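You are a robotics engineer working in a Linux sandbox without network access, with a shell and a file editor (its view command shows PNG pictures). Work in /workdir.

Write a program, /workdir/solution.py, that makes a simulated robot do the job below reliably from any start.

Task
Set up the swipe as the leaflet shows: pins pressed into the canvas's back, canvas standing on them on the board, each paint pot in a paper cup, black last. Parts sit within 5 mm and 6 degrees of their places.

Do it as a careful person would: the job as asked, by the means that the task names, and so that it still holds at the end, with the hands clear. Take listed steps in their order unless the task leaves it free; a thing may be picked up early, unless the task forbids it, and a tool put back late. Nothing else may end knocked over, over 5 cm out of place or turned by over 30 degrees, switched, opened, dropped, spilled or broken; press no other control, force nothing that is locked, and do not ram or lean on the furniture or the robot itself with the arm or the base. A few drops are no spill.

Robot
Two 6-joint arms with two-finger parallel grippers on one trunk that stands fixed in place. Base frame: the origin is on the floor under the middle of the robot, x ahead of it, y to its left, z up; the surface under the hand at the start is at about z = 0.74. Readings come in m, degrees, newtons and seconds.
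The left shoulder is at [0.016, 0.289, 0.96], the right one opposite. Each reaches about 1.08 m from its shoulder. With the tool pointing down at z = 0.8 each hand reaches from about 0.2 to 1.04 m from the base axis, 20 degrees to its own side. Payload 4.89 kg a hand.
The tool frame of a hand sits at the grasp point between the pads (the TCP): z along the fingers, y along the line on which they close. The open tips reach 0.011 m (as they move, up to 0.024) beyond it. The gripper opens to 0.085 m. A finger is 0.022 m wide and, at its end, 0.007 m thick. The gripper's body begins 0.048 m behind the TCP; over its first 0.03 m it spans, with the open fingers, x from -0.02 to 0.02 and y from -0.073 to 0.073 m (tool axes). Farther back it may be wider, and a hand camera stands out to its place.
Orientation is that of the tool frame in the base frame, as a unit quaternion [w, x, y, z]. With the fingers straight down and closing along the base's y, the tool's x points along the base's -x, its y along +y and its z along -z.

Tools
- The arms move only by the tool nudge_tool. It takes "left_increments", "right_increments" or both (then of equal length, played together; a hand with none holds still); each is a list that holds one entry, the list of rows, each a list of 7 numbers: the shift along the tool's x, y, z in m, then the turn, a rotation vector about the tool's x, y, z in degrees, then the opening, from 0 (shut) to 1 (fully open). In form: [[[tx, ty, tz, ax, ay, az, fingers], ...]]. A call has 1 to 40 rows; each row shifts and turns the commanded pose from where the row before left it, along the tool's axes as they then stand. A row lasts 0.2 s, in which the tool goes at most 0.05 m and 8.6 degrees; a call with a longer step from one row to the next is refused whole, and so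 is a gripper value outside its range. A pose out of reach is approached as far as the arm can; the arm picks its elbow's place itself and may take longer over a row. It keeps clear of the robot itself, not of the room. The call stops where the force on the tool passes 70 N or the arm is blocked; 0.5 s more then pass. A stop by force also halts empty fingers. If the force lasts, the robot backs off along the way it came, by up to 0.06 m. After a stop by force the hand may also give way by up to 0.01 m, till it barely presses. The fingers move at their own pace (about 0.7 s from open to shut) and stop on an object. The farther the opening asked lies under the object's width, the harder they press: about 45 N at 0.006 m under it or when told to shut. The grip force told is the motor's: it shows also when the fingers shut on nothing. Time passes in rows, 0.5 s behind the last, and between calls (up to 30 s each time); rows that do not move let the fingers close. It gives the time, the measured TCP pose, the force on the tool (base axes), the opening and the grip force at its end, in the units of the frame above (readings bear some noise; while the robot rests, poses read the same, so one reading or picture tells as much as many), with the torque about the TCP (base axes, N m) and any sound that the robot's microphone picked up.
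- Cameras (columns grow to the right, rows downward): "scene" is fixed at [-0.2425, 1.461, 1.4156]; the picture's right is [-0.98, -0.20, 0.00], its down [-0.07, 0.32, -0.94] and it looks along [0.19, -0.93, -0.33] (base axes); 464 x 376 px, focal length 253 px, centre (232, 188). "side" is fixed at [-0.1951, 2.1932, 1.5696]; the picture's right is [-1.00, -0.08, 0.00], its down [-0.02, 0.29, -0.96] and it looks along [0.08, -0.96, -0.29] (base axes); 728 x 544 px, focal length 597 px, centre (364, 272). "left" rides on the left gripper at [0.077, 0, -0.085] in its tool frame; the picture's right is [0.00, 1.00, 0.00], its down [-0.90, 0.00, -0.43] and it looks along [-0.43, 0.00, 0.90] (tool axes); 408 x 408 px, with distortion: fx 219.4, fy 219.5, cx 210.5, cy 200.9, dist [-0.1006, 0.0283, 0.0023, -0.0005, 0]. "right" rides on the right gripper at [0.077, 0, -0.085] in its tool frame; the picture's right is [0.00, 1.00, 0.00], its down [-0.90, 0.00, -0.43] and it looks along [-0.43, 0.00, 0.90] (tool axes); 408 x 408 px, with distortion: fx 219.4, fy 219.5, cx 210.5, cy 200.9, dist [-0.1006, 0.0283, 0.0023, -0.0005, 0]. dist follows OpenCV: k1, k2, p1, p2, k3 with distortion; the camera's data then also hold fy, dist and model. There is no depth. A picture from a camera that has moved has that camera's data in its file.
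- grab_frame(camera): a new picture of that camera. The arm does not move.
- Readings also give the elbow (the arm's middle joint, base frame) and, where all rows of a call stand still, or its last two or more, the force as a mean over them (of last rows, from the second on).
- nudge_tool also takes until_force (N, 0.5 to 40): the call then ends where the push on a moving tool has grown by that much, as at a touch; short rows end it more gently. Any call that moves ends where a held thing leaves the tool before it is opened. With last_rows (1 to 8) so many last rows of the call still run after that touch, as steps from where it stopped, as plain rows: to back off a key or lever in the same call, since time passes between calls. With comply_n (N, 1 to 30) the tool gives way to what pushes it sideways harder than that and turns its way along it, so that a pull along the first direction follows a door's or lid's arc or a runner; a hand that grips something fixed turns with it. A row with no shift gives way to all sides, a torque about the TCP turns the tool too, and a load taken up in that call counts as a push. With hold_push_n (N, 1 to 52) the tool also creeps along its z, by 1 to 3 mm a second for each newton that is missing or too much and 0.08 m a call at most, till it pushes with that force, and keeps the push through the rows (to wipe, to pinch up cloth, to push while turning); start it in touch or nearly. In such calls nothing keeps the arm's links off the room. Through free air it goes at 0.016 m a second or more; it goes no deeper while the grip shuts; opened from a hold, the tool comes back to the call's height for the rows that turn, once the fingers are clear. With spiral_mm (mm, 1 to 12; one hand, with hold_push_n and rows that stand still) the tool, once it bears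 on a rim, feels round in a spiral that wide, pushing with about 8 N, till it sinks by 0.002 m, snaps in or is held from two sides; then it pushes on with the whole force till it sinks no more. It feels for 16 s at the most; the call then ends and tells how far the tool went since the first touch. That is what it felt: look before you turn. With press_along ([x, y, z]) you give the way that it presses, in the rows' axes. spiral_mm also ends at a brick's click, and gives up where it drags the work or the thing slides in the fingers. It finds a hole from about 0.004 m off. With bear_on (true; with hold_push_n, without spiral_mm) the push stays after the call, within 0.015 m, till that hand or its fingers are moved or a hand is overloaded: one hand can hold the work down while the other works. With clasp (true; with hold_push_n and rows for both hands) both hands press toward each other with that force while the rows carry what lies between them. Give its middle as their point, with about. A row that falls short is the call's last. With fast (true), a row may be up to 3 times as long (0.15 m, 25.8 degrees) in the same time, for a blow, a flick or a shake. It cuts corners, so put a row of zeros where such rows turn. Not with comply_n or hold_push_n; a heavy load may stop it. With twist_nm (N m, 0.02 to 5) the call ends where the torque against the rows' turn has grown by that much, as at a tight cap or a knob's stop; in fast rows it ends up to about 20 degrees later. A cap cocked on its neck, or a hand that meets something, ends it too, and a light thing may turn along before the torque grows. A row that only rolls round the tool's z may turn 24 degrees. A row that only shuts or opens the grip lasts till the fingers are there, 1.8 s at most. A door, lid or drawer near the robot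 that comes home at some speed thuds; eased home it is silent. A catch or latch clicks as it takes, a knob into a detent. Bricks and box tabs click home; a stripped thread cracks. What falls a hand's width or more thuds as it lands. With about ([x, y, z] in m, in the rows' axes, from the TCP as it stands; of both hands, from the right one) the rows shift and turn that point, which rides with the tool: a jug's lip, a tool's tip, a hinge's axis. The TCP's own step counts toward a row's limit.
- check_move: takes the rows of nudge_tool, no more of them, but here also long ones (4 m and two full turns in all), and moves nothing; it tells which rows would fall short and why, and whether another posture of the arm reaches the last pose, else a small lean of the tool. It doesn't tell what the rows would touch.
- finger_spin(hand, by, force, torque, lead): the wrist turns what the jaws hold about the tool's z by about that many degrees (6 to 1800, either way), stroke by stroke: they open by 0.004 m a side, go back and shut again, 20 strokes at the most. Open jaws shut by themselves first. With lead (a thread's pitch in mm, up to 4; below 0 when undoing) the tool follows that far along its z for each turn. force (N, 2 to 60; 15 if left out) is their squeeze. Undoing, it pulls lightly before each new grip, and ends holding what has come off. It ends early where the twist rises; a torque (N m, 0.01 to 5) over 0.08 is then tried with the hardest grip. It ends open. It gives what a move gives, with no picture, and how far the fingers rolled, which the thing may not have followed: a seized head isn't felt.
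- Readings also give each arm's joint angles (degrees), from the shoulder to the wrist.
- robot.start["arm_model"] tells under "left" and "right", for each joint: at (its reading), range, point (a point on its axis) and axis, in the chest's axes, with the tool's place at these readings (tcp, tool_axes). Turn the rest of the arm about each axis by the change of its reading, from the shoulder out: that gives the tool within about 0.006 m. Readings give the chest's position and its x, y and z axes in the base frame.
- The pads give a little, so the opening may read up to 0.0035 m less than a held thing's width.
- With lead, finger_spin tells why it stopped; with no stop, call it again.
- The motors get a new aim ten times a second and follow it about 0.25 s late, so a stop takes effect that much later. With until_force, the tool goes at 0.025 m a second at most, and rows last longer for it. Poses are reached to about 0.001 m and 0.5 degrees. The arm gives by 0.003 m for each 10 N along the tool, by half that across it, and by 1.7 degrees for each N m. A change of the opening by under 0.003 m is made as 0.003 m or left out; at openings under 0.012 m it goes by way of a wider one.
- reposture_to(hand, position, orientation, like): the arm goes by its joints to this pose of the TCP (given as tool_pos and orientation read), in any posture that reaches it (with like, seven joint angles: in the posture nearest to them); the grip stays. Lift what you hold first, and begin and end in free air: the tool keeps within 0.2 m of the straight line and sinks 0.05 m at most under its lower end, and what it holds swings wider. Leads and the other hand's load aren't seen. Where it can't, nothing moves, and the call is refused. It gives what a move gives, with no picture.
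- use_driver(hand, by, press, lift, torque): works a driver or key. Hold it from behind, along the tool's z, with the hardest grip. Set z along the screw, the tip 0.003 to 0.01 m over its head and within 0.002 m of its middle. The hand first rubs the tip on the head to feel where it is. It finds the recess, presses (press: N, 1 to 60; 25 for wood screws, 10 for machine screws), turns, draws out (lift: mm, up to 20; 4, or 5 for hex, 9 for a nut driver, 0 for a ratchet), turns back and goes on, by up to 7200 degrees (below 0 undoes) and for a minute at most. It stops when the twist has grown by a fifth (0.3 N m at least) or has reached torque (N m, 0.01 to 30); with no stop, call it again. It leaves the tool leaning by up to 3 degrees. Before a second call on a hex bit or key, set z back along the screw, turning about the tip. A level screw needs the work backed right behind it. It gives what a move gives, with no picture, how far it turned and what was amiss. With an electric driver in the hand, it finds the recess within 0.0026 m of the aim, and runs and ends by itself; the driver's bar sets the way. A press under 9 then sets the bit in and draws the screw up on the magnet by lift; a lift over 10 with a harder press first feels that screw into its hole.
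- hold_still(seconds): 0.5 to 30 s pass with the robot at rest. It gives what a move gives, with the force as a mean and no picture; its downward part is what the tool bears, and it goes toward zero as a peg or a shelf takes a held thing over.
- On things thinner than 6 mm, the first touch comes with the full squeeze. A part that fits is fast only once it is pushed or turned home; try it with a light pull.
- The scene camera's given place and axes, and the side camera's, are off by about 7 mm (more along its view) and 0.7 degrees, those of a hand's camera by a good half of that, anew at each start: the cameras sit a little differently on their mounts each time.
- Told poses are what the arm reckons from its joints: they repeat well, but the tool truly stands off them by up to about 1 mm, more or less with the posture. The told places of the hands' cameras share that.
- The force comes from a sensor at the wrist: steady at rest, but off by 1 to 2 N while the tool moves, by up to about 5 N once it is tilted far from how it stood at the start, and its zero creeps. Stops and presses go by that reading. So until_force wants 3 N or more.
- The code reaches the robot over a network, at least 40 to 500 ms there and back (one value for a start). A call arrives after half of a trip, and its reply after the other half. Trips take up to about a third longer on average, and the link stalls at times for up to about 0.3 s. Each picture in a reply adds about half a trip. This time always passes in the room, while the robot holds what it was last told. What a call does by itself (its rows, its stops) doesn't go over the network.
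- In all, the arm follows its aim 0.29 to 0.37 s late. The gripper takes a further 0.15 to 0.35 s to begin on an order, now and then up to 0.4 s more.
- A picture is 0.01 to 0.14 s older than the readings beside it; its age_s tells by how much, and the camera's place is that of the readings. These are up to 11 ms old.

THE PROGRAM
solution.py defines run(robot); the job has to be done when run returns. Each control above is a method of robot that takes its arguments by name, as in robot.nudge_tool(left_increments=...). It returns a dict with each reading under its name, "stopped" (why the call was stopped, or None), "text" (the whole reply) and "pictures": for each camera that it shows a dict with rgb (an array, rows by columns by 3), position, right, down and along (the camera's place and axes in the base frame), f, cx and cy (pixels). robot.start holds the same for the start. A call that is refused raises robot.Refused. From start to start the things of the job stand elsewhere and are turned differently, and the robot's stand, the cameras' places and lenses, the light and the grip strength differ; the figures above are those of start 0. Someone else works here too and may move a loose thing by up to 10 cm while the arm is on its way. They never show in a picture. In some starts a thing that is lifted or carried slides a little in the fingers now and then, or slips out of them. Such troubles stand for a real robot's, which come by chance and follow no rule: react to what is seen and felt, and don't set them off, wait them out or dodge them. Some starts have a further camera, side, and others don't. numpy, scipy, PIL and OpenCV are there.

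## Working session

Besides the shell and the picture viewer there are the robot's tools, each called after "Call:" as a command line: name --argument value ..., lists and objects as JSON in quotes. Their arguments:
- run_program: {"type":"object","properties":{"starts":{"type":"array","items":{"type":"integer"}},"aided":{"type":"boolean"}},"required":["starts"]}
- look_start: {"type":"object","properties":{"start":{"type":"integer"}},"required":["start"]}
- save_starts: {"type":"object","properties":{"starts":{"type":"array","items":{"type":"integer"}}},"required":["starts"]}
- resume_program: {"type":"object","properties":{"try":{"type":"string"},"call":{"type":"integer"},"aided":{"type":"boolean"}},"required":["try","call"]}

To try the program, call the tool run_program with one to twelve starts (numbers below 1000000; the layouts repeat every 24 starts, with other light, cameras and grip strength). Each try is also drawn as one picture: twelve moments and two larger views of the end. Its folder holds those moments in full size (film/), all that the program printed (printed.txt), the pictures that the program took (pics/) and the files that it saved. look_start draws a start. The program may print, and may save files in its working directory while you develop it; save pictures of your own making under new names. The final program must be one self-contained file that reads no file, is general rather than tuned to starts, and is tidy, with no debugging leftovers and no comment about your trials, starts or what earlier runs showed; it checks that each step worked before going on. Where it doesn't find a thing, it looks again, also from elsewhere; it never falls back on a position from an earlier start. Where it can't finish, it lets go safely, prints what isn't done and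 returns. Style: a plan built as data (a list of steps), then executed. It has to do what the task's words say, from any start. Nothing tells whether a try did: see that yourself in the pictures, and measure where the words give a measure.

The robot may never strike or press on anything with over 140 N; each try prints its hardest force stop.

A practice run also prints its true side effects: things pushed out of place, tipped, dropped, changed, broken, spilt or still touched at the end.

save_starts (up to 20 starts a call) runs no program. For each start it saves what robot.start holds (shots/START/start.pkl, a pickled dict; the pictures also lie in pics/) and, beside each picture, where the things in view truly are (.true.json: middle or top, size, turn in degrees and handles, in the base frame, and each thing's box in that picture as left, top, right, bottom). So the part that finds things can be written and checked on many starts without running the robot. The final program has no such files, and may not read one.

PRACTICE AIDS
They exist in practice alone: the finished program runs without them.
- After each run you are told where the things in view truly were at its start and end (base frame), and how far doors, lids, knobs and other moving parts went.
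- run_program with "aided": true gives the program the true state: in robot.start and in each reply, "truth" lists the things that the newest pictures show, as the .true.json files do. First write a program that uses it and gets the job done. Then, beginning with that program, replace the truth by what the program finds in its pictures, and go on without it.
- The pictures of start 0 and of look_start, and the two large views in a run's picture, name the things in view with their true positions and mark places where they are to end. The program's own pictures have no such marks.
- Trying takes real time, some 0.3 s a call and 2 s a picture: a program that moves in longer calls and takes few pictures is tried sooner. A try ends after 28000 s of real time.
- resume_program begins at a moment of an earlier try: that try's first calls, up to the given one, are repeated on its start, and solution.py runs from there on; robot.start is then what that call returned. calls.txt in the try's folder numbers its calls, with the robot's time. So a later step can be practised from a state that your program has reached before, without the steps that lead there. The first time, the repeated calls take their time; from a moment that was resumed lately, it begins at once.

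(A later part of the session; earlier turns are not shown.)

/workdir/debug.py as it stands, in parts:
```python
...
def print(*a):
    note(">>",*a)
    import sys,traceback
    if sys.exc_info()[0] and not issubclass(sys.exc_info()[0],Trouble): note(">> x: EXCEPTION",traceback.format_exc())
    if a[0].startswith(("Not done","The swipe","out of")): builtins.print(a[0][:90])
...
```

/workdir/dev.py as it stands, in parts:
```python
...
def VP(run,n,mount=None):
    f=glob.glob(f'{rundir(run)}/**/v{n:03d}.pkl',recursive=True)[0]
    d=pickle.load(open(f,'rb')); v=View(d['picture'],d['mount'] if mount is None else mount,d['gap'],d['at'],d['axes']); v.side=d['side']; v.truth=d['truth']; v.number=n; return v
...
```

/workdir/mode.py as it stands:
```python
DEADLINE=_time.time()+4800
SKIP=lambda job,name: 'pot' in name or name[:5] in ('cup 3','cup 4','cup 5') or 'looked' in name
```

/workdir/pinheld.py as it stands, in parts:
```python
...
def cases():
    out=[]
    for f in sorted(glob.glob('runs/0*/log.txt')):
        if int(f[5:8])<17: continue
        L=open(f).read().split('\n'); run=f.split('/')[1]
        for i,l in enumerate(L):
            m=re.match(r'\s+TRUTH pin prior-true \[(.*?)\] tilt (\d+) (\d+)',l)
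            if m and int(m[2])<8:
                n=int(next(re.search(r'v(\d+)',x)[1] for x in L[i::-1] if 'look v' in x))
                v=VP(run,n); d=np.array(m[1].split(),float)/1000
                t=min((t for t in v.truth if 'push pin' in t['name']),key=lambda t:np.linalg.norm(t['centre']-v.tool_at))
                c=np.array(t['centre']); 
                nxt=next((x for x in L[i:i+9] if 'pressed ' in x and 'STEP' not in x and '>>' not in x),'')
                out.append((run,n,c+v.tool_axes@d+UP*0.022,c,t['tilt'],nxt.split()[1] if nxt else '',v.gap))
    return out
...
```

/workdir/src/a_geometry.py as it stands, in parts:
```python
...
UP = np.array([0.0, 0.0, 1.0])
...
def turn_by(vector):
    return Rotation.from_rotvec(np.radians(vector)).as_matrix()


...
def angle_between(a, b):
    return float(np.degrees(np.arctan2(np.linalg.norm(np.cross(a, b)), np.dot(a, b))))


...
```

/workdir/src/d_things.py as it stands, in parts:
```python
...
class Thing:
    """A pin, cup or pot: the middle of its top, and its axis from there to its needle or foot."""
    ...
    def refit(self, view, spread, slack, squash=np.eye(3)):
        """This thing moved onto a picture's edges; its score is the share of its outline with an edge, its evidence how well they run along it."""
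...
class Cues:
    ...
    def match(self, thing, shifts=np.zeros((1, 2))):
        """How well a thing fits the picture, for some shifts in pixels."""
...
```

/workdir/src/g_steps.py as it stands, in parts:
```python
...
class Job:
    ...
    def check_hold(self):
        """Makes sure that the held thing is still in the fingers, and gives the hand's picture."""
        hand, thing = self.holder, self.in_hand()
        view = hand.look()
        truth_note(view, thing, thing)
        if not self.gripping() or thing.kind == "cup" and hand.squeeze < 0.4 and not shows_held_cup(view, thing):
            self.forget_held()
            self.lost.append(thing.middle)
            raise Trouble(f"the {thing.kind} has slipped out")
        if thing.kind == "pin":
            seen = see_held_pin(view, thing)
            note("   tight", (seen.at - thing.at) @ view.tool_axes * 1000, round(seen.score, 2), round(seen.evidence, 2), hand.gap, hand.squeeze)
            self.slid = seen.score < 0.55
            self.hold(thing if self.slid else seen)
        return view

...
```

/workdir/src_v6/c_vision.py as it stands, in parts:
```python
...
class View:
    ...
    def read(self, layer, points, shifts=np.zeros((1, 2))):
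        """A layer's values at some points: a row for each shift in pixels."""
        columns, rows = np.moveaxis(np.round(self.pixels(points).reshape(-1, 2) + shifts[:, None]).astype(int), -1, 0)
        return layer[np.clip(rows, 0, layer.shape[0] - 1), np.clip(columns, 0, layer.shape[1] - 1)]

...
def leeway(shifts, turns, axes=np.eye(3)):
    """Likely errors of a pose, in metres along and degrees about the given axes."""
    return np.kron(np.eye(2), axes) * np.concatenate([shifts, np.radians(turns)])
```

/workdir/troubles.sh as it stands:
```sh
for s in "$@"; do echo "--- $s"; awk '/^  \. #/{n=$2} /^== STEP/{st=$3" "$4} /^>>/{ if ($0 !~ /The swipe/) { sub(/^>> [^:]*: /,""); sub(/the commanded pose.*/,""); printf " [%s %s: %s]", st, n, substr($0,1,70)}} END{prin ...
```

```bash
cd /workdir && cat > x.py <<'E'
import glob,re,numpy as np
rows=[]
for f in sorted(glob.glob('runs/02[5-9]*/log.txt')+glob.glob('runs/0[34]*/log.txt')):
    L=open(f).read().split('\n'); n=None
    for i,l in enumerate(L):
        m=re.match(r'  look v(\d+)',l)
        if m: n=int(m[1])
        m=re.match(r'   TRUTH pin prior-true \[([^\]]*)\] tilt (\d+) (\S+) seen-true \[([^\]]*)\] (\d+)',l)
        if m and 'hole' in L[i+1] and 'tight' in L[i-1]:
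            t=L[i-1].split(']')[1].split(); e=np.array(m[4].split(),float)
            res=[x.split()[1] for x in L[i+1:i+9] if x.startswith('   pressed')]
            try: rows.append((f[5:8]+'_'+f[14:-8],n,float(t[0]),float(t[1]),round(np.linalg.norm(e),1),m[3],m[5],res))
            except: pass
print(len(rows))
print('bad');  [print(r) for r in rows if r[4]>2.2 or r[7]==['False']]
print('low');  [print(r) for r in sorted([r for r in rows if r[4]<=2.2],key=lambda r:r[2]+r[3])[:14]]
E
python x.py
```

```text
214
bad
('025_28', 28, 0.84, 0.8, np.float64(4.5), '2', '1', [])
('026_39', 14, 0.5, 0.76, np.float64(3.3), '6', '0', ['False'])
('026_39', 20, 0.61, 0.86, np.float64(1.6), '5', '0', ['False'])
('026_39', 26, 0.71, 0.9, np.float64(1.4), '4', '1', ['False'])
('026_43', 24, 0.86, 0.92, np.float64(3.8), '1', '0', [])
('026_46', 46, 0.89, 0.91, np.float64(1.3), '5', '0', ['False'])
('027_3', 14, 0.62, 0.71, np.float64(0.7), '0', '3', ['False'])
('027_3', 19, 0.92, 0.9, np.float64(1.6), '2', '2', ['False'])
('027_3', 23, 0.59, 0.88, np.float64(0.7), '1', '1', ['False'])
('027_46', 26, 0.93, 0.91, np.float64(2.6), '1', '0', ['True'])
('027_47', 18, 0.45, 0.61, np.float64(7.1), '13', '1', [])
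('027_47', 54, 0.31, 0.74, np.float64(11.1), '2', '9', [])
('038_49', 25, 0.46, 0.56, np.float64(10.6), '21', '1', ['False'])
('040_55', 31, 0.73, 0.68, np.float64(4.2), '11', '1', ['False'])
low
('025_28', 21, 0.45, 0.69, np.float64(1.6), '2', '0', ['True'])
('025_20', 14, 0.49, 0.78, np.float64(0.5), '4', '0', ['True'])
('025_29', 21, 0.54, 0.73, np.float64(1.0), '4', '0', ['True'])
('040_60', 14, 0.52, 0.77, np.float64(2.1), '0', '0', [])
('027_3', 14, 0.62, 0.71, np.float64(0.7), '0', '3', ['False'])
('025_30', 16, 0.73, 0.62, np.float64(0.7), '0', '1', ['True'])
('027_47', 16, 0.61, 0.76, np.float64(2.0), '20', '8', [])
('038_53', 13, 0.62, 0.77, np.float64(0.4), '1', '2', ['True'])
('038_49', 38, 0.64, 0.76, np.float64(1.7), '1', '4', [])
('025_18', 21, 0.6, 0.81, np.float64(1.4), '1', '0', ['True'])
('038_68', 18, 0.68, 0.73, np.float64(0.6), '2', '1', ['True'])
('025_16', 25, 0.62, 0.8, np.float64(0.4), '2', '1', ['True'])
('040_58', 18, 0.63, 0.79, np.float64(0.4), '2', '1', ['True'])
('040_61', 25, 0.58, 0.85, np.float64(0.5), '1', '1', ['True'])
```

```bash
cd /workdir && cat > x.py <<'E'
from dev import *
import re
cv2.setNumThreads(1)
cs=[]
for f in sorted(glob.glob('runs/02[6-9]*/log.txt')+glob.glob('runs/0[34]*/log.txt')):
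    L=open(f).read().split('\n'); n=None; first=False
    for i,l in enumerate(L):
        m=re.match(r'  look v(\d+)',l)
        if m: n=int(m[1])
        if l.startswith('   hover'): first=True
        m=re.match(r'   TRUTH pin prior-true \[([^\]]*)\] tilt (\d+) (\S+) seen-true \[([^\]]*)\] (\d+)',l)
        if m:
            was,first=first,False
            if was and 'hole' in L[i+1] and int(m[2])<2 and m[3]!='None':
                v=VP(f.split('/')[1],n); off=np.array(m[1].split(),float)/1000
                t=min([t for t in v.truth if 'push pin' in t['name']],key=lambda t:np.linalg.norm(t['centre']-v.tool_at)); c=np.array(t['centre'])
                cs.append((f[5:8]+'_'+f[14:-8],n,v,Thing('pin',c+v.tool_axes@off+UP*0.022,-UP),c,int(m[3])))
print(len(cs))
def f(v,pin,turns,pen,sway):
    fits=[replace(pin,axis=turn_by(v.tool_axes[:,1]*a)@pin.axis).refit(v,leeway([0.0007,0.0005,0.001],[1,sway,1],v.tool_axes),0.004) for a in turns]
    return max(fits,key=lambda x:x.score+x.evidence-pen*angle_between(x.axis,pin.axis))
for turns,pen,sway in (((0,),0,5),((0,-10,10,-20,20),0.01,5),((0,-10,10,-20,20),0.005,5)):
    E=[]
    for name,n,v,pin,c,tilt in cs:
        s=f(v,pin,turns,pen,sway); e=np.hypot(*(s.at+s.axis*0.022-c)[:2])*1000; E.append(e)
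        if e>2 or tilt>5: print('  ',name,n,round(e,1),tilt,round(angle_between(s.axis,-UP)),round(s.score,2),round(s.evidence,2))
    print(turns,pen,np.percentile(E,[50,90,97,100]))
E
python x.py
```

```text
171
   026_39 14 1.5 6 5 0.67 0.79
   026_43 39 0.3 6 3 0.62 0.8
   026_46 19 2.3 3 1 0.7 0.86
   027_46 26 2.4 1 0 0.88 0.9
   027_47 54 9.9 2 10 0.32 0.72
   038_49 25 10.4 21 2 0.5 0.58
   040_55 31 4.0 11 1 0.61 0.72
   040_65 23 2.1 1 1 0.81 0.91
(0,) 0 [ 0.667   1.4624  2.0787 10.413 ]
   026_32 38 2.1 1 6 0.78 0.88
   026_33 14 2.5 1 3 0.97 0.91
   026_35 25 2.1 2 7 0.88 0.91
   026_39 14 0.7 6 9 0.86 0.8
   026_43 39 0.3 6 3 0.62 0.8
   026_44 35 2.5 1 4 0.84 0.82
   026_46 19 2.3 3 1 0.7 0.86
   027_47 54 9.9 2 11 0.47 0.67
   038_49 25 10.4 21 2 0.5 0.58
   038_51 38 2.4 1 4 0.97 0.85
   038_63 28 2.9 2 2 0.85 0.8
   038_63 35 2.2 0 2 0.81 0.82
   040_55 31 0.5 11 11 0.65 0.81
   040_57 26 2.1 1 7 0.91 0.86
   040_60 20 2.7 1 5 0.88 0.87
   040_64 14 2.4 1 4 0.92 0.92
   040_66 35 2.7 1 5 0.92 0.93
(0, -10, 10, -20, 20) 0.01 [ 0.8238  1.8974  2.5315 10.413 ]
   026_32 31 2.2 2 6 0.72 0.89
   026_32 38 2.1 1 6 0.78 0.88
   026_33 14 2.5 1 3 0.97 0.91
   026_33 22 2.3 1 5 0.78 0.9
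   026_35 18 2.1 1 3 0.92 0.87
   026_35 25 2.1 2 7 0.88 0.91
   026_39 14 0.7 6 9 0.86 0.8
   026_43 39 0.3 6 3 0.62 0.8
   026_44 35 2.5 1 4 0.84 0.82
   026_46 19 2.3 3 1 0.7 0.86
   027_46 26 3.7 1 4 0.92 0.91
   027_47 54 9.9 2 11 0.47 0.67
   038_49 25 6.0 21 10 0.55 0.6
   038_50 33 2.6 1 7 0.84 0.85
   038_51 38 2.4 1 4 0.97 0.85
   038_63 35 2.2 0 2 0.81 0.82
   038_67 21 2.0 1 6 0.92 0.81
   040_54 13 2.4 2 4 0.96 0.92
   040_55 31 0.5 11 11 0.65 0.81
   040_57 26 2.1 1 7 0.91 0.86
   040_60 20 2.7 1 5 0.88 0.87
   040_64 14 2.4 1 4 0.92 0.92
   040_65 16 2.0 2 3 0.89 0.88
   040_66 14 2.6 2 5 0.93 0.84
   040_66 35 2.7 1 5 0.92 0.93
(0, -10, 10, -20, 20) 0.005 [0.8762 2.133  2.6331 9.8741]
```

```bash
cd /workdir && sed -i 's/self.slid = seen.score < 0.55/self.slid = seen.score + seen.evidence < 1.2/' src/g_steps.py && echo "DEADLINE=_time.time()+4800" > mode.py; sh build.sh mode.py
```

```text
(no output)
```

Call:
run_program --starts '[72,73,74,75,76,77,78,79,80,81,82,83]' --aided true

```text
start 72: the program ran to its end; ended at 731 s after 310 calls; force stops 0; side effects: none; picture: runs/042_start72/film.png
truly, at the start (base frame, m): narrow canvas middle [0.791, 0.125, 0.751], turned 2.0 degrees; small paper cup middle [0.671, -0.373, 0.768], turned 30.0 degrees; green paint pot middle [0.867, -0.389, 0.778], turned 8.0 degrees; small paper cup middle [0.668, -0.463, 0.768], turned -8.0 degrees; magenta paint pot middle [1.085, -0.479, 0.778], turned 164.0 degrees; small paper cup middle [0.65, -0.586, 0.768], turned -18.0 degrees; teal paint pot middle [0.987, -0.301, 0.778], turned 106.0 degrees; small paper cup middle [0.774, -0.378, 0.768], turned 24.0 degrees; violet paint pot middle [0.794, -0.622, 0.778], turned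 -32.0 degrees; small paper cup middle [0.806, -0.474, 0.768], turned -16.0 degrees; black paint pot middle [0.914, -0.474, 0.778], turned -4.0 degrees; blue push pin middle [0.769, 0.328, 0.752], turned 136.0 degrees; blue push pin middle [0.663, 0.333, 0.752], turned 69.0 degrees; blue push pin middle [0.951, 0.306, 0.752], turned 69.0 degrees; blue push pin middle [0.979, 0.052, 0.752], turned -167.0 degrees; pin block middle [0.797, 0.25, 0.75], turned -90.0 degrees
truly, at the end (base frame, m): narrow canvas middle [0.75, -0.138, 0.794], turned 90.0 degrees; small paper cup middle [0.866, -0.141, 0.779], turned 40.0 degrees; green paint pot middle [0.865, -0.005, 0.795], turned 8.0 degrees; small paper cup middle [0.865, -0.277, 0.779], turned -58.0 degrees; magenta paint pot middle [0.865, -0.073, 0.795], turned -126.0 degrees; small paper cup middle [0.865, -0.209, 0.779], turned -57.0 degrees; teal paint pot middle [0.866, -0.14, 0.795], turned 156.0 degrees; small paper cup middle [0.865, -0.073, 0.779], turned 54.0 degrees; violet paint pot middle [0.865, -0.209, 0.795], turned -82.0 degrees; small paper cup middle [0.865, -0.004, 0.779], turned -16.0 degrees; black paint pot middle [0.865, -0.277, 0.795], turned 55.0 degrees; blue push pin middle [0.713, 0.0, 0.774], turned -86.0 degrees; blue push pin middle [0.787, 0.0, 0.774], turned -67.0 degrees; blue push pin middle [0.712, -0.277, 0.774], turned -167.0 degrees
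The swipe is set up.

start 73: the program ran to its end; ended at 824 s after 324 calls; force stops 0; side effects: none; picture: runs/042_start73/film.png
truly, at the start (base frame, m): narrow canvas middle [0.912, 0.281, 0.751], turned 1.0 degrees; small paper cup middle [0.714, -0.229, 0.768], turned 6.0 degrees; green paint pot middle [1.036, -0.112, 0.778], turned 39.0 degrees; small paper cup middle [0.726, -0.312, 0.768], turned 7.0 degrees; magenta paint pot middle [1.031, -0.314, 0.778], turned -4.0 degrees; small paper cup middle [0.798, -0.425, 0.768], turned 97.0 degrees; teal paint pot middle [0.901, -0.229, 0.778], turned 2.0 degrees; small paper cup middle [0.799, -0.224, 0.768], turned -1.0 degrees; violet paint pot middle [0.917, -0.432, 0.778], turned 38.0 degrees; small paper cup middle [0.862, -0.314, 0.768], turned 15.0 degrees; black paint pot middle [0.943, -0.315, 0.778], turned 5.0 degrees; blue push pin middle [0.695, 0.217, 0.752], turned -163.0 degrees; blue push pin middle [0.688, 0.384, 0.752], turned -139.0 degrees; blue push pin middle [0.895, 0.472, 0.752], turned -107.0 degrees; blue push pin middle [1.062, 0.419, 0.752], turned 52.0 degrees; pin block middle [0.847, 0.4, 0.75], turned -90.0 degrees
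truly, at the end (base frame, m): narrow canvas middle [0.801, 0.01, 0.794], turned 90.0 degrees; small paper cup middle [0.915, 0.079, 0.779], turned -55.0 degrees; green paint pot middle [0.915, 0.146, 0.795], turned 39.0 degrees; small paper cup middle [0.915, -0.126, 0.779], turned -104.0 degrees; magenta paint pot middle [0.915, 0.078, 0.795], turned 26.0 degrees; small paper cup middle [0.915, -0.058, 0.779], turned 166.0 degrees; teal paint pot middle [0.915, 0.01, 0.795], turned 82.0 degrees; small paper cup middle [0.915, 0.146, 0.779], turned 15.0 degrees; violet paint pot middle [0.915, -0.059, 0.795], turned 98.0 degrees; small paper cup middle [0.915, 0.01, 0.779], turned 54.0 degrees; black paint pot middle [0.916, -0.126, 0.795], turned 55.0 degrees; blue push pin middle [0.838, 0.149, 0.774], turned -65.0 degrees; blue push pin middle [0.764, 0.149, 0.774], turned -81.0 degrees; blue push pin middle [0.838, -0.128, 0.774], turned -131.0 degrees; blue push pin middle [0.764, -0.128, 0.774], turned 47.0 degrees
The swipe is set up.

start 74: the program ran to its end; ended at 856 s after 338 calls; force stops 0; side effects: none; picture: runs/042_start74/film.png
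truly, at the start (base frame, m): narrow canvas middle [0.802, 0.235, 0.751], turned 0.0 degrees; small paper cup middle [0.649, -0.286, 0.768], turned 14.0 degrees; green paint pot middle [0.971, -0.292, 0.778], turned 2.0 degrees; small paper cup middle [0.677, -0.368, 0.768], turned 9.0 degrees; magenta paint pot middle [1.055, -0.337, 0.778], turned -151.0 degrees; small paper cup middle [0.717, -0.503, 0.768], turned -9.0 degrees; teal paint pot middle [0.855, -0.278, 0.778], turned -2.0 degrees; small paper cup middle [0.645, -0.182, 0.768], turned -3.0 degrees; violet paint pot middle [0.901, -0.565, 0.778], turned 131.0 degrees; small paper cup middle [0.772, -0.328, 0.768], turned 22.0 degrees; black paint pot middle [0.86, -0.425, 0.778], turned -19.0 degrees; blue push pin middle [0.739, 0.43, 0.752], turned -113.0 degrees; blue push pin middle [0.627, 0.335, 0.752], turned 118.0 degrees; blue push pin middle [0.989, 0.435, 0.752], turned 69.0 degrees; blue push pin middle [1.071, 0.353, 0.752], turned 24.0 degrees; pouring board middle [0.796, -0.04, 0.757], turned -90.0 degrees
truly, at the end (base frame, m): narrow canvas middle [0.751, -0.04, 0.794], turned 90.0 degrees; small paper cup middle [0.865, -0.108, 0.779], turned 64.0 degrees; green paint pot middle [0.866, 0.096, 0.795], turned 21.0 degrees; small paper cup middle [0.865, 0.028, 0.779], turned -31.0 degrees; magenta paint pot middle [0.865, 0.027, 0.795], turned -96.0 degrees; small paper cup middle [0.866, 0.096, 0.779], turned 72.0 degrees; teal paint pot middle [0.865, -0.04, 0.795], turned 57.0 degrees; small paper cup middle [0.864, -0.177, 0.779], turned -83.0 degrees; violet paint pot middle [0.865, -0.108, 0.795], turned -159.0 degrees; small paper cup middle [0.865, -0.04, 0.779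], turned 94.0 degrees; black paint pot middle [0.864, -0.178, 0.796], turned -165.0 degrees; blue push pin middle [0.789, 0.098, 0.774], turned -128.0 degrees; blue push pin middle [0.714, -0.179, 0.774], turned -165.0 degrees; blue push pin middle [0.715, 0.098, 0.774], turned -113.0 degrees; blue push pin middle [0.788, -0.179, 0.774], turned 176.0 degrees
The swipe is set up.

start 75: the program ran to its end; ended at 842 s after 350 calls; force stops 0; side effects: none; picture: runs/042_start75/film.png
truly, at the start (base frame, m): narrow canvas middle [0.814, 0.236, 0.751], turned -4.0 degrees; small paper cup middle [0.659, -0.281, 0.768], turned -1.0 degrees; green paint pot middle [1.015, -0.302, 0.778], turned 9.0 degrees; small paper cup middle [0.649, -0.369, 0.768], turned 8.0 degrees; magenta paint pot middle [0.961, -0.384, 0.778], turned -98.0 degrees; small paper cup middle [0.814, -0.512, 0.768], turned -15.0 degrees; teal paint pot middle [0.871, -0.299, 0.778], turned 176.0 degrees; small paper cup middle [0.789, -0.295, 0.768], turned -20.0 degrees; violet paint pot middle [0.698, -0.555, 0.778], turned -145.0 degrees; small paper cup middle [0.746, -0.38, 0.768], turned 25.0 degrees; black paint pot middle [0.872, -0.385, 0.778], turned 18.0 degrees; blue push pin middle [0.686, 0.463, 0.752], turned -178.0 degrees; blue push pin middle [0.644, 0.36, 0.752], turned 164.0 degrees; blue push pin middle [1.044, 0.357, 0.752], turned 78.0 degrees; pin block middle [0.787, 0.365, 0.75], turned -84.0 degrees
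truly, at the end (base frame, m): narrow canvas middle [0.751, -0.04, 0.794], turned 90.0 degrees; small paper cup middle [0.865, 0.096, 0.779], turned -61.0 degrees; green paint pot middle [0.865, 0.096, 0.795], turned 19.0 degrees; small paper cup middle [0.864, -0.176, 0.779], turned -63.0 degrees; magenta paint pot middle [0.865, 0.028, 0.795], turned -38.0 degrees; small paper cup middle [0.864, -0.108, 0.779], turned 46.0 degrees; teal paint pot middle [0.865, -0.04, 0.795], turned 176.0 degrees; small paper cup middle [0.865, 0.028, 0.779], turned 21.0 degrees; violet paint pot middle [0.865, -0.108, 0.795], turned -153.0 degrees; small paper cup middle [0.865, -0.04, 0.779], turned -65.0 degrees; black paint pot middle [0.864, -0.176, 0.795], turned -142.0 degrees; blue push pin middle [0.714, -0.178, 0.774], turned 170.0 degrees; blue push pin middle [0.788, -0.178, 0.774], turned -86.0 degrees
The swipe is set up.

start 76: the program ran to its end; ended at 748 s after 306 calls; force stops 0; side effects: none; picture: runs/042_start76/film.png
truly, at the start (base frame, m): narrow canvas middle [0.772, 0.217, 0.751], turned -4.0 degrees; small paper cup middle [0.684, -0.26, 0.768], turned -5.0 degrees; green paint pot middle [0.974, -0.194, 0.778], turned -31.0 degrees; small paper cup middle [0.646, -0.383, 0.768], turned -7.0 degrees; magenta paint pot middle [1.018, -0.375, 0.778], turned -159.0 degrees; small paper cup middle [0.714, -0.481, 0.768], turned 15.0 degrees; teal paint pot middle [0.849, -0.279, 0.778], turned 5.0 degrees; small paper cup middle [0.773, -0.266, 0.768], turned 4.0 degrees; violet paint pot middle [0.832, -0.561, 0.778], turned 12.0 degrees; small paper cup middle [0.802, -0.356, 0.768], turned 7.0 degrees; black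 paint pot middle [0.918, -0.363, 0.778], turned 14.0 degrees; blue push pin middle [0.867, 0.446, 0.752], turned 135.0 degrees; blue push pin middle [0.657, 0.373, 0.752], turned -148.0 degrees; blue push pin middle [0.957, 0.335, 0.752], turned 88.0 degrees; blue push pin middle [0.968, 0.069, 0.752], turned 143.0 degrees
truly, at the end (base frame, m): narrow canvas middle [0.752, -0.04, 0.794], turned 90.0 degrees; small paper cup middle [0.866, -0.04, 0.779], turned -144.0 degrees; green paint pot middle [0.865, 0.097, 0.795], turned -1.0 degrees; small paper cup middle [0.865, 0.028, 0.779], turned -128.0 degrees; magenta paint pot middle [0.865, 0.027, 0.795], turned -99.0 degrees; small paper cup middle [0.864, 0.097, 0.779], turned 96.0 degrees; teal paint pot middle [0.865, -0.041, 0.795], turned 54.0 degrees; small paper cup middle [0.865, -0.107, 0.779], turned -16.0 degrees; violet paint pot middle [0.865, -0.108, 0.795], turned 82.0 degrees; small paper cup middle [0.865, -0.177, 0.779], turned 38.0 degrees; black paint pot middle [0.864, -0.177, 0.795], turned 74.0 degrees; blue push pin middle [0.79, 0.099, 0.774], turned -86.0 degrees; blue push pin middle [0.715, -0.178, 0.774], turned -55.0 degrees; blue push pin middle [0.716, 0.099, 0.774], turned -126.0 degrees; blue push pin middle [0.789, -0.178, 0.774], turned -124.0 degrees
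The swipe is set up.

start 77: the program ran to its end; ended at 729 s after 300 calls; force stops 0; side effects: none; picture: runs/042_start77/film.png
truly, at the start (base frame, m): narrow canvas middle [0.778, 0.242, 0.751], turned 0.0 degrees; small paper cup middle [0.7, -0.3, 0.768], turned 2.0 degrees; green paint pot middle [0.956, -0.318, 0.778], turned 26.0 degrees; small paper cup middle [0.679, -0.384, 0.768], turned 11.0 degrees; magenta paint pot middle [0.943, -0.443, 0.778], turned 139.0 degrees; small paper cup middle [0.651, -0.469, 0.768], turned -16.0 degrees; teal paint pot middle [0.856, -0.274, 0.778], turned -14.0 degrees; small paper cup middle [0.772, -0.285, 0.768], turned 0.0 degrees; violet paint pot middle [0.751, -0.561, 0.778], turned -60.0 degrees; small paper cup middle [0.772, -0.401, 0.768], turned 10.0 degrees; black paint pot middle [0.854, -0.392, 0.778], turned 0.0 degrees; blue push pin middle [0.646, 0.137, 0.752], turned 164.0 degrees; blue push pin middle [0.644, 0.382, 0.752], turned 115.0 degrees; blue push pin middle [0.966, 0.319, 0.752], turned 163.0 degrees; blue push pin middle [0.828, 0.424, 0.752], turned 68.0 degrees; pin block middle [0.797, 0.35, 0.75], turned -90.0 degrees
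truly, at the end (base frame, m): narrow canvas middle [0.751, -0.04, 0.794], turned 90.0 degrees; small paper cup middle [0.865, 0.029, 0.779], turned -168.0 degrees; green paint pot middle [0.865, 0.096, 0.795], turned 46.0 degrees; small paper cup middle [0.864, -0.04, 0.779], turned -128.0 degrees; magenta paint pot middle [0.865, 0.029, 0.795], turned -161.0 degrees; small paper cup middle [0.865, -0.108, 0.779], turned -96.0 degrees; teal paint pot middle [0.864, -0.04, 0.795], turned 5.0 degrees; small paper cup middle [0.865, 0.096, 0.779], turned 0.0 degrees; violet paint pot middle [0.865, -0.108, 0.795], turned -100.0 degrees; small paper cup middle [0.865, -0.175, 0.779], turned 71.0 degrees; black paint pot middle [0.865, -0.176, 0.795], turned 61.0 degrees; blue push pin middle [0.714, -0.178, 0.774], turned 177.0 degrees; blue push pin middle [0.788, -0.179, 0.774], turned -101.0 degrees
The swipe is set up.

start 78: the program ran to its end; ended at 876 s after 354 calls; force stops 0; side effects: none; picture: runs/042_start78/film.png
truly, at the start (base frame, m): narrow canvas middle [0.826, 0.203, 0.751], turned 0.0 degrees; small paper cup middle [0.724, -0.351, 0.768], turned -5.0 degrees; green paint pot middle [1.026, -0.226, 0.778], turned -92.0 degrees; small paper cup middle [0.714, -0.435, 0.768], turned -13.0 degrees; magenta paint pot middle [1.013, -0.46, 0.778], turned 13.0 degrees; small paper cup middle [0.754, -0.538, 0.768], turned 14.0 degrees; teal paint pot middle [0.969, -0.316, 0.778], turned -98.0 degrees; small paper cup middle [0.843, -0.333, 0.768], turned 8.0 degrees; violet paint pot middle [0.88, -0.569, 0.778], turned -96.0 degrees; small paper cup middle [0.805, -0.458, 0.768], turned -92.0 degrees; black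 paint pot middle [0.901, -0.435, 0.778], turned -17.0 degrees; blue push pin middle [0.824, 0.398, 0.752], turned 106.0 degrees; blue push pin middle [0.681, 0.009, 0.752], turned -113.0 degrees; blue push pin middle [0.96, 0.407, 0.752], turned 83.0 degrees; blue push pin middle [1.045, 0.12, 0.752], turned 126.0 degrees; pouring board middle [0.846, -0.09, 0.757], turned -90.0 degrees
truly, at the end (base frame, m): narrow canvas middle [0.803, -0.09, 0.794], turned -90.0 degrees; small paper cup middle [0.915, -0.09, 0.779], turned -115.0 degrees; green paint pot middle [0.915, 0.046, 0.795], turned -81.0 degrees; small paper cup middle [0.914, -0.021, 0.779], turned -64.0 degrees; magenta paint pot middle [0.914, -0.022, 0.795], turned 53.0 degrees; small paper cup middle [0.915, -0.226, 0.779], turned 82.0 degrees; teal paint pot middle [0.915, -0.089, 0.795], turned -38.0 degrees; small paper cup middle [0.915, -0.158, 0.779], turned -12.0 degrees; violet paint pot middle [0.915, -0.158, 0.795], turned -26.0 degrees; small paper cup middle [0.914, 0.047, 0.779], turned -92.0 degrees; black paint pot middle [0.915, -0.226, 0.795], turned 43.0 degrees; blue push pin middle [0.766, -0.229, 0.774], turned 84.0 degrees; blue push pin middle [0.839, 0.048, 0.774], turned 59.0 degrees; blue push pin middle [0.765, 0.048, 0.774], turned 71.0 degrees; blue push pin middle [0.84, -0.229, 0.774], turned 70.0 degrees
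The swipe is set up.

start 79: the program ran to its end; ended at 918 s after 373 calls; force stops 0; side effects: none; picture: runs/042_start79/film.png
truly, at the start (base frame, m): narrow canvas middle [0.793, 0.119, 0.751], turned 5.0 degrees; small paper cup middle [0.663, -0.404, 0.768], turned -1.0 degrees; green paint pot middle [0.957, -0.333, 0.778], turned 106.0 degrees; small paper cup middle [0.662, -0.485, 0.768], turned 3.0 degrees; magenta paint pot middle [1.039, -0.485, 0.778], turned -157.0 degrees; small paper cup middle [0.676, -0.611, 0.768], turned 180.0 degrees; teal paint pot middle [0.873, -0.387, 0.778], turned -6.0 degrees; small paper cup middle [0.763, -0.376, 0.768], turned 1.0 degrees; violet paint pot middle [0.837, -0.557, 0.778], turned -84.0 degrees; small paper cup middle [0.753, -0.466, 0.768], turned -84.0 degrees; black paint pot middle [0.931, -0.479, 0.778], turned 4.0 degrees; blue push pin middle [0.635, -0.047, 0.752], turned -152.0 degrees; blue push pin middle [0.834, 0.253, 0.752], turned 20.0 degrees; blue push pin middle [0.978, -0.052, 0.752], turned 18.0 degrees; blue push pin middle [1.015, 0.153, 0.752], turned 75.0 degrees; pin block middle [0.748, 0.285, 0.75], turned -60.0 degrees
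truly, at the end (base frame, m): narrow canvas middle [0.752, -0.139, 0.794], turned 90.0 degrees; small paper cup middle [0.865, -0.209, 0.779], turned 134.0 degrees; green paint pot middle [0.865, -0.005, 0.795], turned 136.0 degrees; small paper cup middle [0.865, -0.277, 0.779], turned -42.0 degrees; magenta paint pot middle [0.863, -0.073, 0.795], turned 90.0 degrees; small paper cup middle [0.864, -0.073, 0.779], turned 113.0 degrees; teal paint pot middle [0.865, -0.14, 0.795], turned 44.0 degrees; small paper cup middle [0.865, -0.14, 0.779], turned -8.0 degrees; violet paint pot middle [0.865, -0.209, 0.795], turned -134.0 degrees; small paper cup middle [0.865, -0.005, 0.779], turned -84.0 degrees; black paint pot middle [0.864, -0.277, 0.795], turned 64.0 degrees; blue push pin middle [0.715, -0.001, 0.774], turned -84.0 degrees; blue push pin middle [0.715, -0.278, 0.774], turned -166.0 degrees; blue push pin middle [0.789, -0.278, 0.774], turned 55.0 degrees; blue push pin middle [0.789, -0.001, 0.774], turned -118.0 degrees
The swipe is set up.

start 80: the program ran to its end; ended at 1006 s after 357 calls; force stops 0; side effects: none; picture: runs/042_start80/film.png
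truly, at the start (base frame, m): narrow canvas middle [0.767, 0.335, 0.751], turned 2.0 degrees; small paper cup middle [0.688, -0.197, 0.768], turned -5.0 degrees; green paint pot middle [0.964, -0.021, 0.778], turned -159.0 degrees; small paper cup middle [0.667, -0.288, 0.768], turned 2.0 degrees; magenta paint pot middle [0.952, -0.32, 0.778], turned -75.0 degrees; small paper cup middle [0.825, -0.352, 0.768], turned 24.0 degrees; teal paint pot middle [0.964, -0.197, 0.778], turned 34.0 degrees; small paper cup middle [0.818, -0.18, 0.768], turned -6.0 degrees; violet paint pot middle [0.817, -0.437, 0.778], turned -88.0 degrees; small paper cup middle [0.77, -0.265, 0.768], turned -25.0 degrees; black paint pot middle [0.86, -0.255, 0.778], turned 3.0 degrees; blue push pin middle [1.003, 0.389, 0.752], turned -26.0 degrees; blue push pin middle [0.728, 0.512, 0.752], turned -173.0 degrees; blue push pin middle [0.782, 0.411, 0.752], turned -60.0 degrees; blue push pin middle [0.926, 0.476, 0.752], turned -4.0 degrees; pin block middle [0.797, 0.45, 0.75], turned -90.0 degrees
truly, at the end (base frame, m): narrow canvas middle [0.752, 0.06, 0.794], turned 90.0 degrees; small paper cup middle [0.865, 0.059, 0.779], turned -165.0 degrees; green paint pot middle [0.865, 0.195, 0.795], turned -159.0 degrees; small paper cup middle [0.865, -0.009, 0.779], turned -107.0 degrees; magenta paint pot middle [0.865, 0.128, 0.795], turned -25.0 degrees; small paper cup middle [0.865, 0.195, 0.779], turned 152.0 degrees; teal paint pot middle [0.865, 0.059, 0.795], turned 84.0 degrees; small paper cup middle [0.865, -0.076, 0.779], turned -15.0 degrees; violet paint pot middle [0.865, -0.009, 0.795], turned -18.0 degrees; small paper cup middle [0.865, 0.128, 0.779],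 turned -5.0 degrees; black paint pot middle [0.865, -0.077, 0.795], turned 43.0 degrees; blue push pin middle [0.715, -0.079, 0.774], turned 171.0 degrees; blue push pin middle [0.789, 0.198, 0.774], turned -135.0 degrees; blue push pin middle [0.789, -0.079, 0.774], turned -12.0 degrees; blue push pin middle [0.715, 0.198, 0.774], turned -96.0 degrees; pin block middle [0.797, 0.45, 0.75], turned -90.0 degrees
The swipe is set up.

start 81: the program ran to its end; ended at 835 s after 332 calls; force stops 0; side effects: none; picture: runs/042_start81/film.png
truly, at the start (base frame, m): narrow canvas middle [0.838, 0.287, 0.751], turned -172.0 degrees; small paper cup middle [0.675, -0.244, 0.768], turned -27.0 degrees; green paint pot middle [0.951, -0.153, 0.778], turned -90.0 degrees; small paper cup middle [0.661, -0.336, 0.768], turned -11.0 degrees; magenta paint pot middle [0.98, -0.372, 0.778], turned 127.0 degrees; small paper cup middle [0.772, -0.445, 0.768], turned -34.0 degrees; teal paint pot middle [0.878, -0.231, 0.778], turned -7.0 degrees; small paper cup middle [0.787, -0.252, 0.768], turned 0.0 degrees; violet paint pot middle [0.696, -0.546, 0.778], turned -109.0 degrees; small paper cup middle [0.788, -0.353, 0.768], turned -12.0 degrees; black paint pot middle [0.882, -0.337, 0.778], turned 11.0 degrees; blue push pin middle [0.773, 0.501, 0.752], turned 134.0 degrees; blue push pin middle [0.944, 0.518, 0.752], turned -169.0 degrees; blue push pin middle [0.864, 0.493, 0.752], turned 159.0 degrees; blue push pin middle [0.963, 0.444, 0.752], turned -178.0 degrees; pin block middle [0.797, 0.4, 0.75], turned -90.0 degrees
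truly, at the end (base frame, m): narrow canvas middle [0.752, 0.009, 0.794], turned -90.0 degrees; small paper cup middle [0.864, 0.145, 0.779], turned 64.0 degrees; green paint pot middle [0.864, 0.145, 0.795], turned -70.0 degrees; small paper cup middle [0.864, -0.058, 0.779], turned -127.0 degrees; magenta paint pot middle [0.865, 0.078, 0.795], turned -173.0 degrees; small paper cup middle [0.865, -0.127, 0.779], turned -116.0 degrees; teal paint pot middle [0.866, 0.01, 0.795], turned 14.0 degrees; small paper cup middle [0.865, 0.078, 0.779], turned 72.0 degrees; violet paint pot middle [0.864, -0.059, 0.795], turned -163.0 degrees; small paper cup middle [0.866, 0.01, 0.779], turned 57.0 degrees; black paint pot middle [0.864, -0.126, 0.795], turned 60.0 degrees; blue push pin middle [0.716, 0.147, 0.774], turned -85.0 degrees; blue push pin middle [0.79, 0.147, 0.774], turned -95.0 degrees; blue push pin middle [0.789, -0.13, 0.774], turned 21.0 degrees; blue push pin middle [0.715, -0.13, 0.774], turned -176.0 degrees; pin block middle [0.797, 0.4, 0.75], turned -90.0 degrees
The swipe is set up.

start 82: the program ran to its end; ended at 1134 s after 419 calls; force stops 0; side effects: none; picture: runs/042_start82/film.png
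truly, at the start (base frame, m): narrow canvas middle [0.882, 0.228, 0.751], turned -1.0 degrees; small paper cup middle [0.648, -0.271, 0.768], turned 1.0 degrees; green paint pot middle [0.979, -0.248, 0.778], turned -1.0 degrees; small paper cup middle [0.64, -0.374, 0.768], turned 1.0 degrees; magenta paint pot middle [0.966, -0.402, 0.778], turned -4.0 degrees; small paper cup middle [0.812, -0.452, 0.768], turned 19.0 degrees; teal paint pot middle [0.893, -0.26, 0.778], turned 2.0 degrees; small paper cup middle [0.771, -0.268, 0.768], turned 7.0 degrees; violet paint pot middle [0.842, -0.548, 0.778], turned -174.0 degrees; small paper cup middle [0.734, -0.361, 0.768], turned 59.0 degrees; black paint pot middle [0.866, -0.364, 0.778], turned 8.0 degrees; blue push pin middle [0.82, 0.472, 0.752], turned -42.0 degrees; blue push pin middle [0.676, 0.368, 0.752], turned 121.0 degrees; blue push pin middle [0.931, 0.298, 0.752], turned 118.0 degrees; blue push pin middle [1.048, 0.33, 0.752], turned 53.0 degrees
truly, at the end (base frame, m): narrow canvas middle [0.752, -0.04, 0.794], turned 90.0 degrees; small paper cup middle [0.865, -0.108, 0.779], turned -100.0 degrees; green paint pot middle [0.866, 0.096, 0.795], turned 19.0 degrees; small paper cup middle [0.864, -0.04, 0.779], turned -149.0 degrees; magenta paint pot middle [0.865, 0.027, 0.795], turned 57.0 degrees; small paper cup middle [0.866, 0.097, 0.779], turned -30.0 degrees; teal paint pot middle [0.865, -0.04, 0.795], turned 92.0 degrees; small paper cup middle [0.865, -0.177, 0.779], turned 17.0 degrees; violet paint pot middle [0.865, -0.108, 0.795], turned -114.0 degrees; small paper cup middle [0.865, 0.028, 0.779], turned -82.0 degrees; black paint pot middle [0.864, -0.176, 0.795],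 turned 68.0 degrees; blue push pin middle [0.788, -0.179, 0.774], turned 44.0 degrees; blue push pin middle [0.714, -0.178, 0.774], turned -160.0 degrees
The swipe is set up.

start 83: the program ran to its end; ended at 1069 s after 400 calls; force stops 0; side effects: none; picture: runs/042_start83/film.png
truly, at the start (base frame, m): narrow canvas middle [0.861, 0.126, 0.751], turned 2.0 degrees; small paper cup middle [0.737, -0.379, 0.768], turned 10.0 degrees; green paint pot middle [1.015, -0.341, 0.778], turned -25.0 degrees; small paper cup middle [0.7, -0.457, 0.768], turned 13.0 degrees; magenta paint pot middle [1.026, -0.506, 0.778], turned -10.0 degrees; small paper cup middle [0.71, -0.551, 0.768], turned -17.0 degrees; teal paint pot middle [0.91, -0.388, 0.778], turned -11.0 degrees; small paper cup middle [0.821, -0.396, 0.768], turned -8.0 degrees; violet paint pot middle [0.931, -0.596, 0.778], turned 35.0 degrees; small paper cup middle [0.834, -0.484, 0.768], turned -4.0 degrees; black paint pot middle [0.935, -0.495, 0.778], turned -9.0 degrees; blue push pin middle [0.846, 0.343, 0.752], turned 136.0 degrees; blue push pin middle [0.7, 0.261, 0.752], turned 178.0 degrees; blue push pin middle [0.997, 0.284, 0.752], turned 167.0 degrees; blue push pin middle [0.933, 0.399, 0.752], turned 93.0 degrees; pin block middle [0.847, 0.25, 0.75], turned -90.0 degrees
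truly, at the end (base frame, m): narrow canvas middle [0.802, -0.14, 0.794], turned 90.0 degrees; small paper cup middle [0.915, -0.005, 0.779], turned 9.0 degrees; green paint pot middle [0.916, -0.005, 0.795], turned 15.0 degrees; small paper cup middle [0.915, -0.275, 0.779], turned -68.0 degrees; magenta paint pot middle [0.915, -0.072, 0.795], turned 31.0 degrees; small paper cup middle [0.915, -0.208, 0.779], turned -87.0 degrees; teal paint pot middle [0.916, -0.141, 0.795], turned 38.0 degrees; small paper cup middle [0.916, -0.072, 0.779], turned 93.0 degrees; violet paint pot middle [0.915, -0.208, 0.795], turned 145.0 degrees; small paper cup middle [0.916, -0.141, 0.779], turned 56.0 degrees; black paint pot middle [0.916, -0.275, 0.795], turned 61.0 degrees; blue push pin middle [0.839, -0.278, 0.774], turned -85.0 degrees; blue push pin middle [0.766, -0.001, 0.774], turned -77.0 degrees; blue push pin middle [0.84, -0.001, 0.774], turned -101.0 degrees; blue push pin middle [0.765, -0.278, 0.774], turned 58.0 degrees
The swipe is set up.
```

```bash
cd /workdir; sh troubles.sh $(ls runs | grep ^042); ls runs/042_start82 | grep -v pkl; grep -h "^   down " runs/042*/log.txt | sed 's/[][]//g' | awk '$2!="again"{print $4}' | sort -n | awk '{a[NR]=$1} END{print a[1],a[int(NR/2)],a[NR-5],a[NR-4],a[NR-3],a[NR-2],a[NR-1],a[NR]}'
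```

```text
--- 042_start72

--- 042_start73
 [canvas standing #119: the left arm didn't get through: stopped in row 4 (left hand): the hel] [canvas standing #120: the canvas has slipped out]
--- 042_start74
 [black pot #298: the pot has slipped out] [black pot #312: the pot has slipped out]
--- 042_start75
 [cup 4 #196: the cup is no longer where it was] [cup 5 #218: the cup is no longer where it was] [violet pot #296: the pot has slipped out] [black pot #325: the pot has slipped out]
--- 042_start76

--- 042_start77

--- 042_start78
 [cup 5 #239: the cup is no longer where it was] [cup 5 #246: the cup is no longer where it was]
--- 042_start79
 [cup 2 #170: the cup has slipped out] [cup 3 #201: the cup doesn't go into its place] [magenta pot #282: the pot has slipped out]
--- 042_start80
 [cup 4 #234: the cup has slipped out]
--- 042_start81
 [cup 1 #128: the cup has slipped out] [cup 1 #140: the cup has slipped out] [cup 3 #181: the cup has slipped out] [violet pot #286: the pot has slipped out]
--- 042_start82
 [pin 1 #32: the pin has slid in the fingers] [pin 4 #186: the hole isn't free]
--- 042_start83
 [cup 4 #269: the cup has slipped out]
calls.txt
film
film.png
log.txt
pics
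printed.txt
solution.py
-3.1 -0.6 0.5 0.5 0.5596 1.4 1.4253 8.4
```

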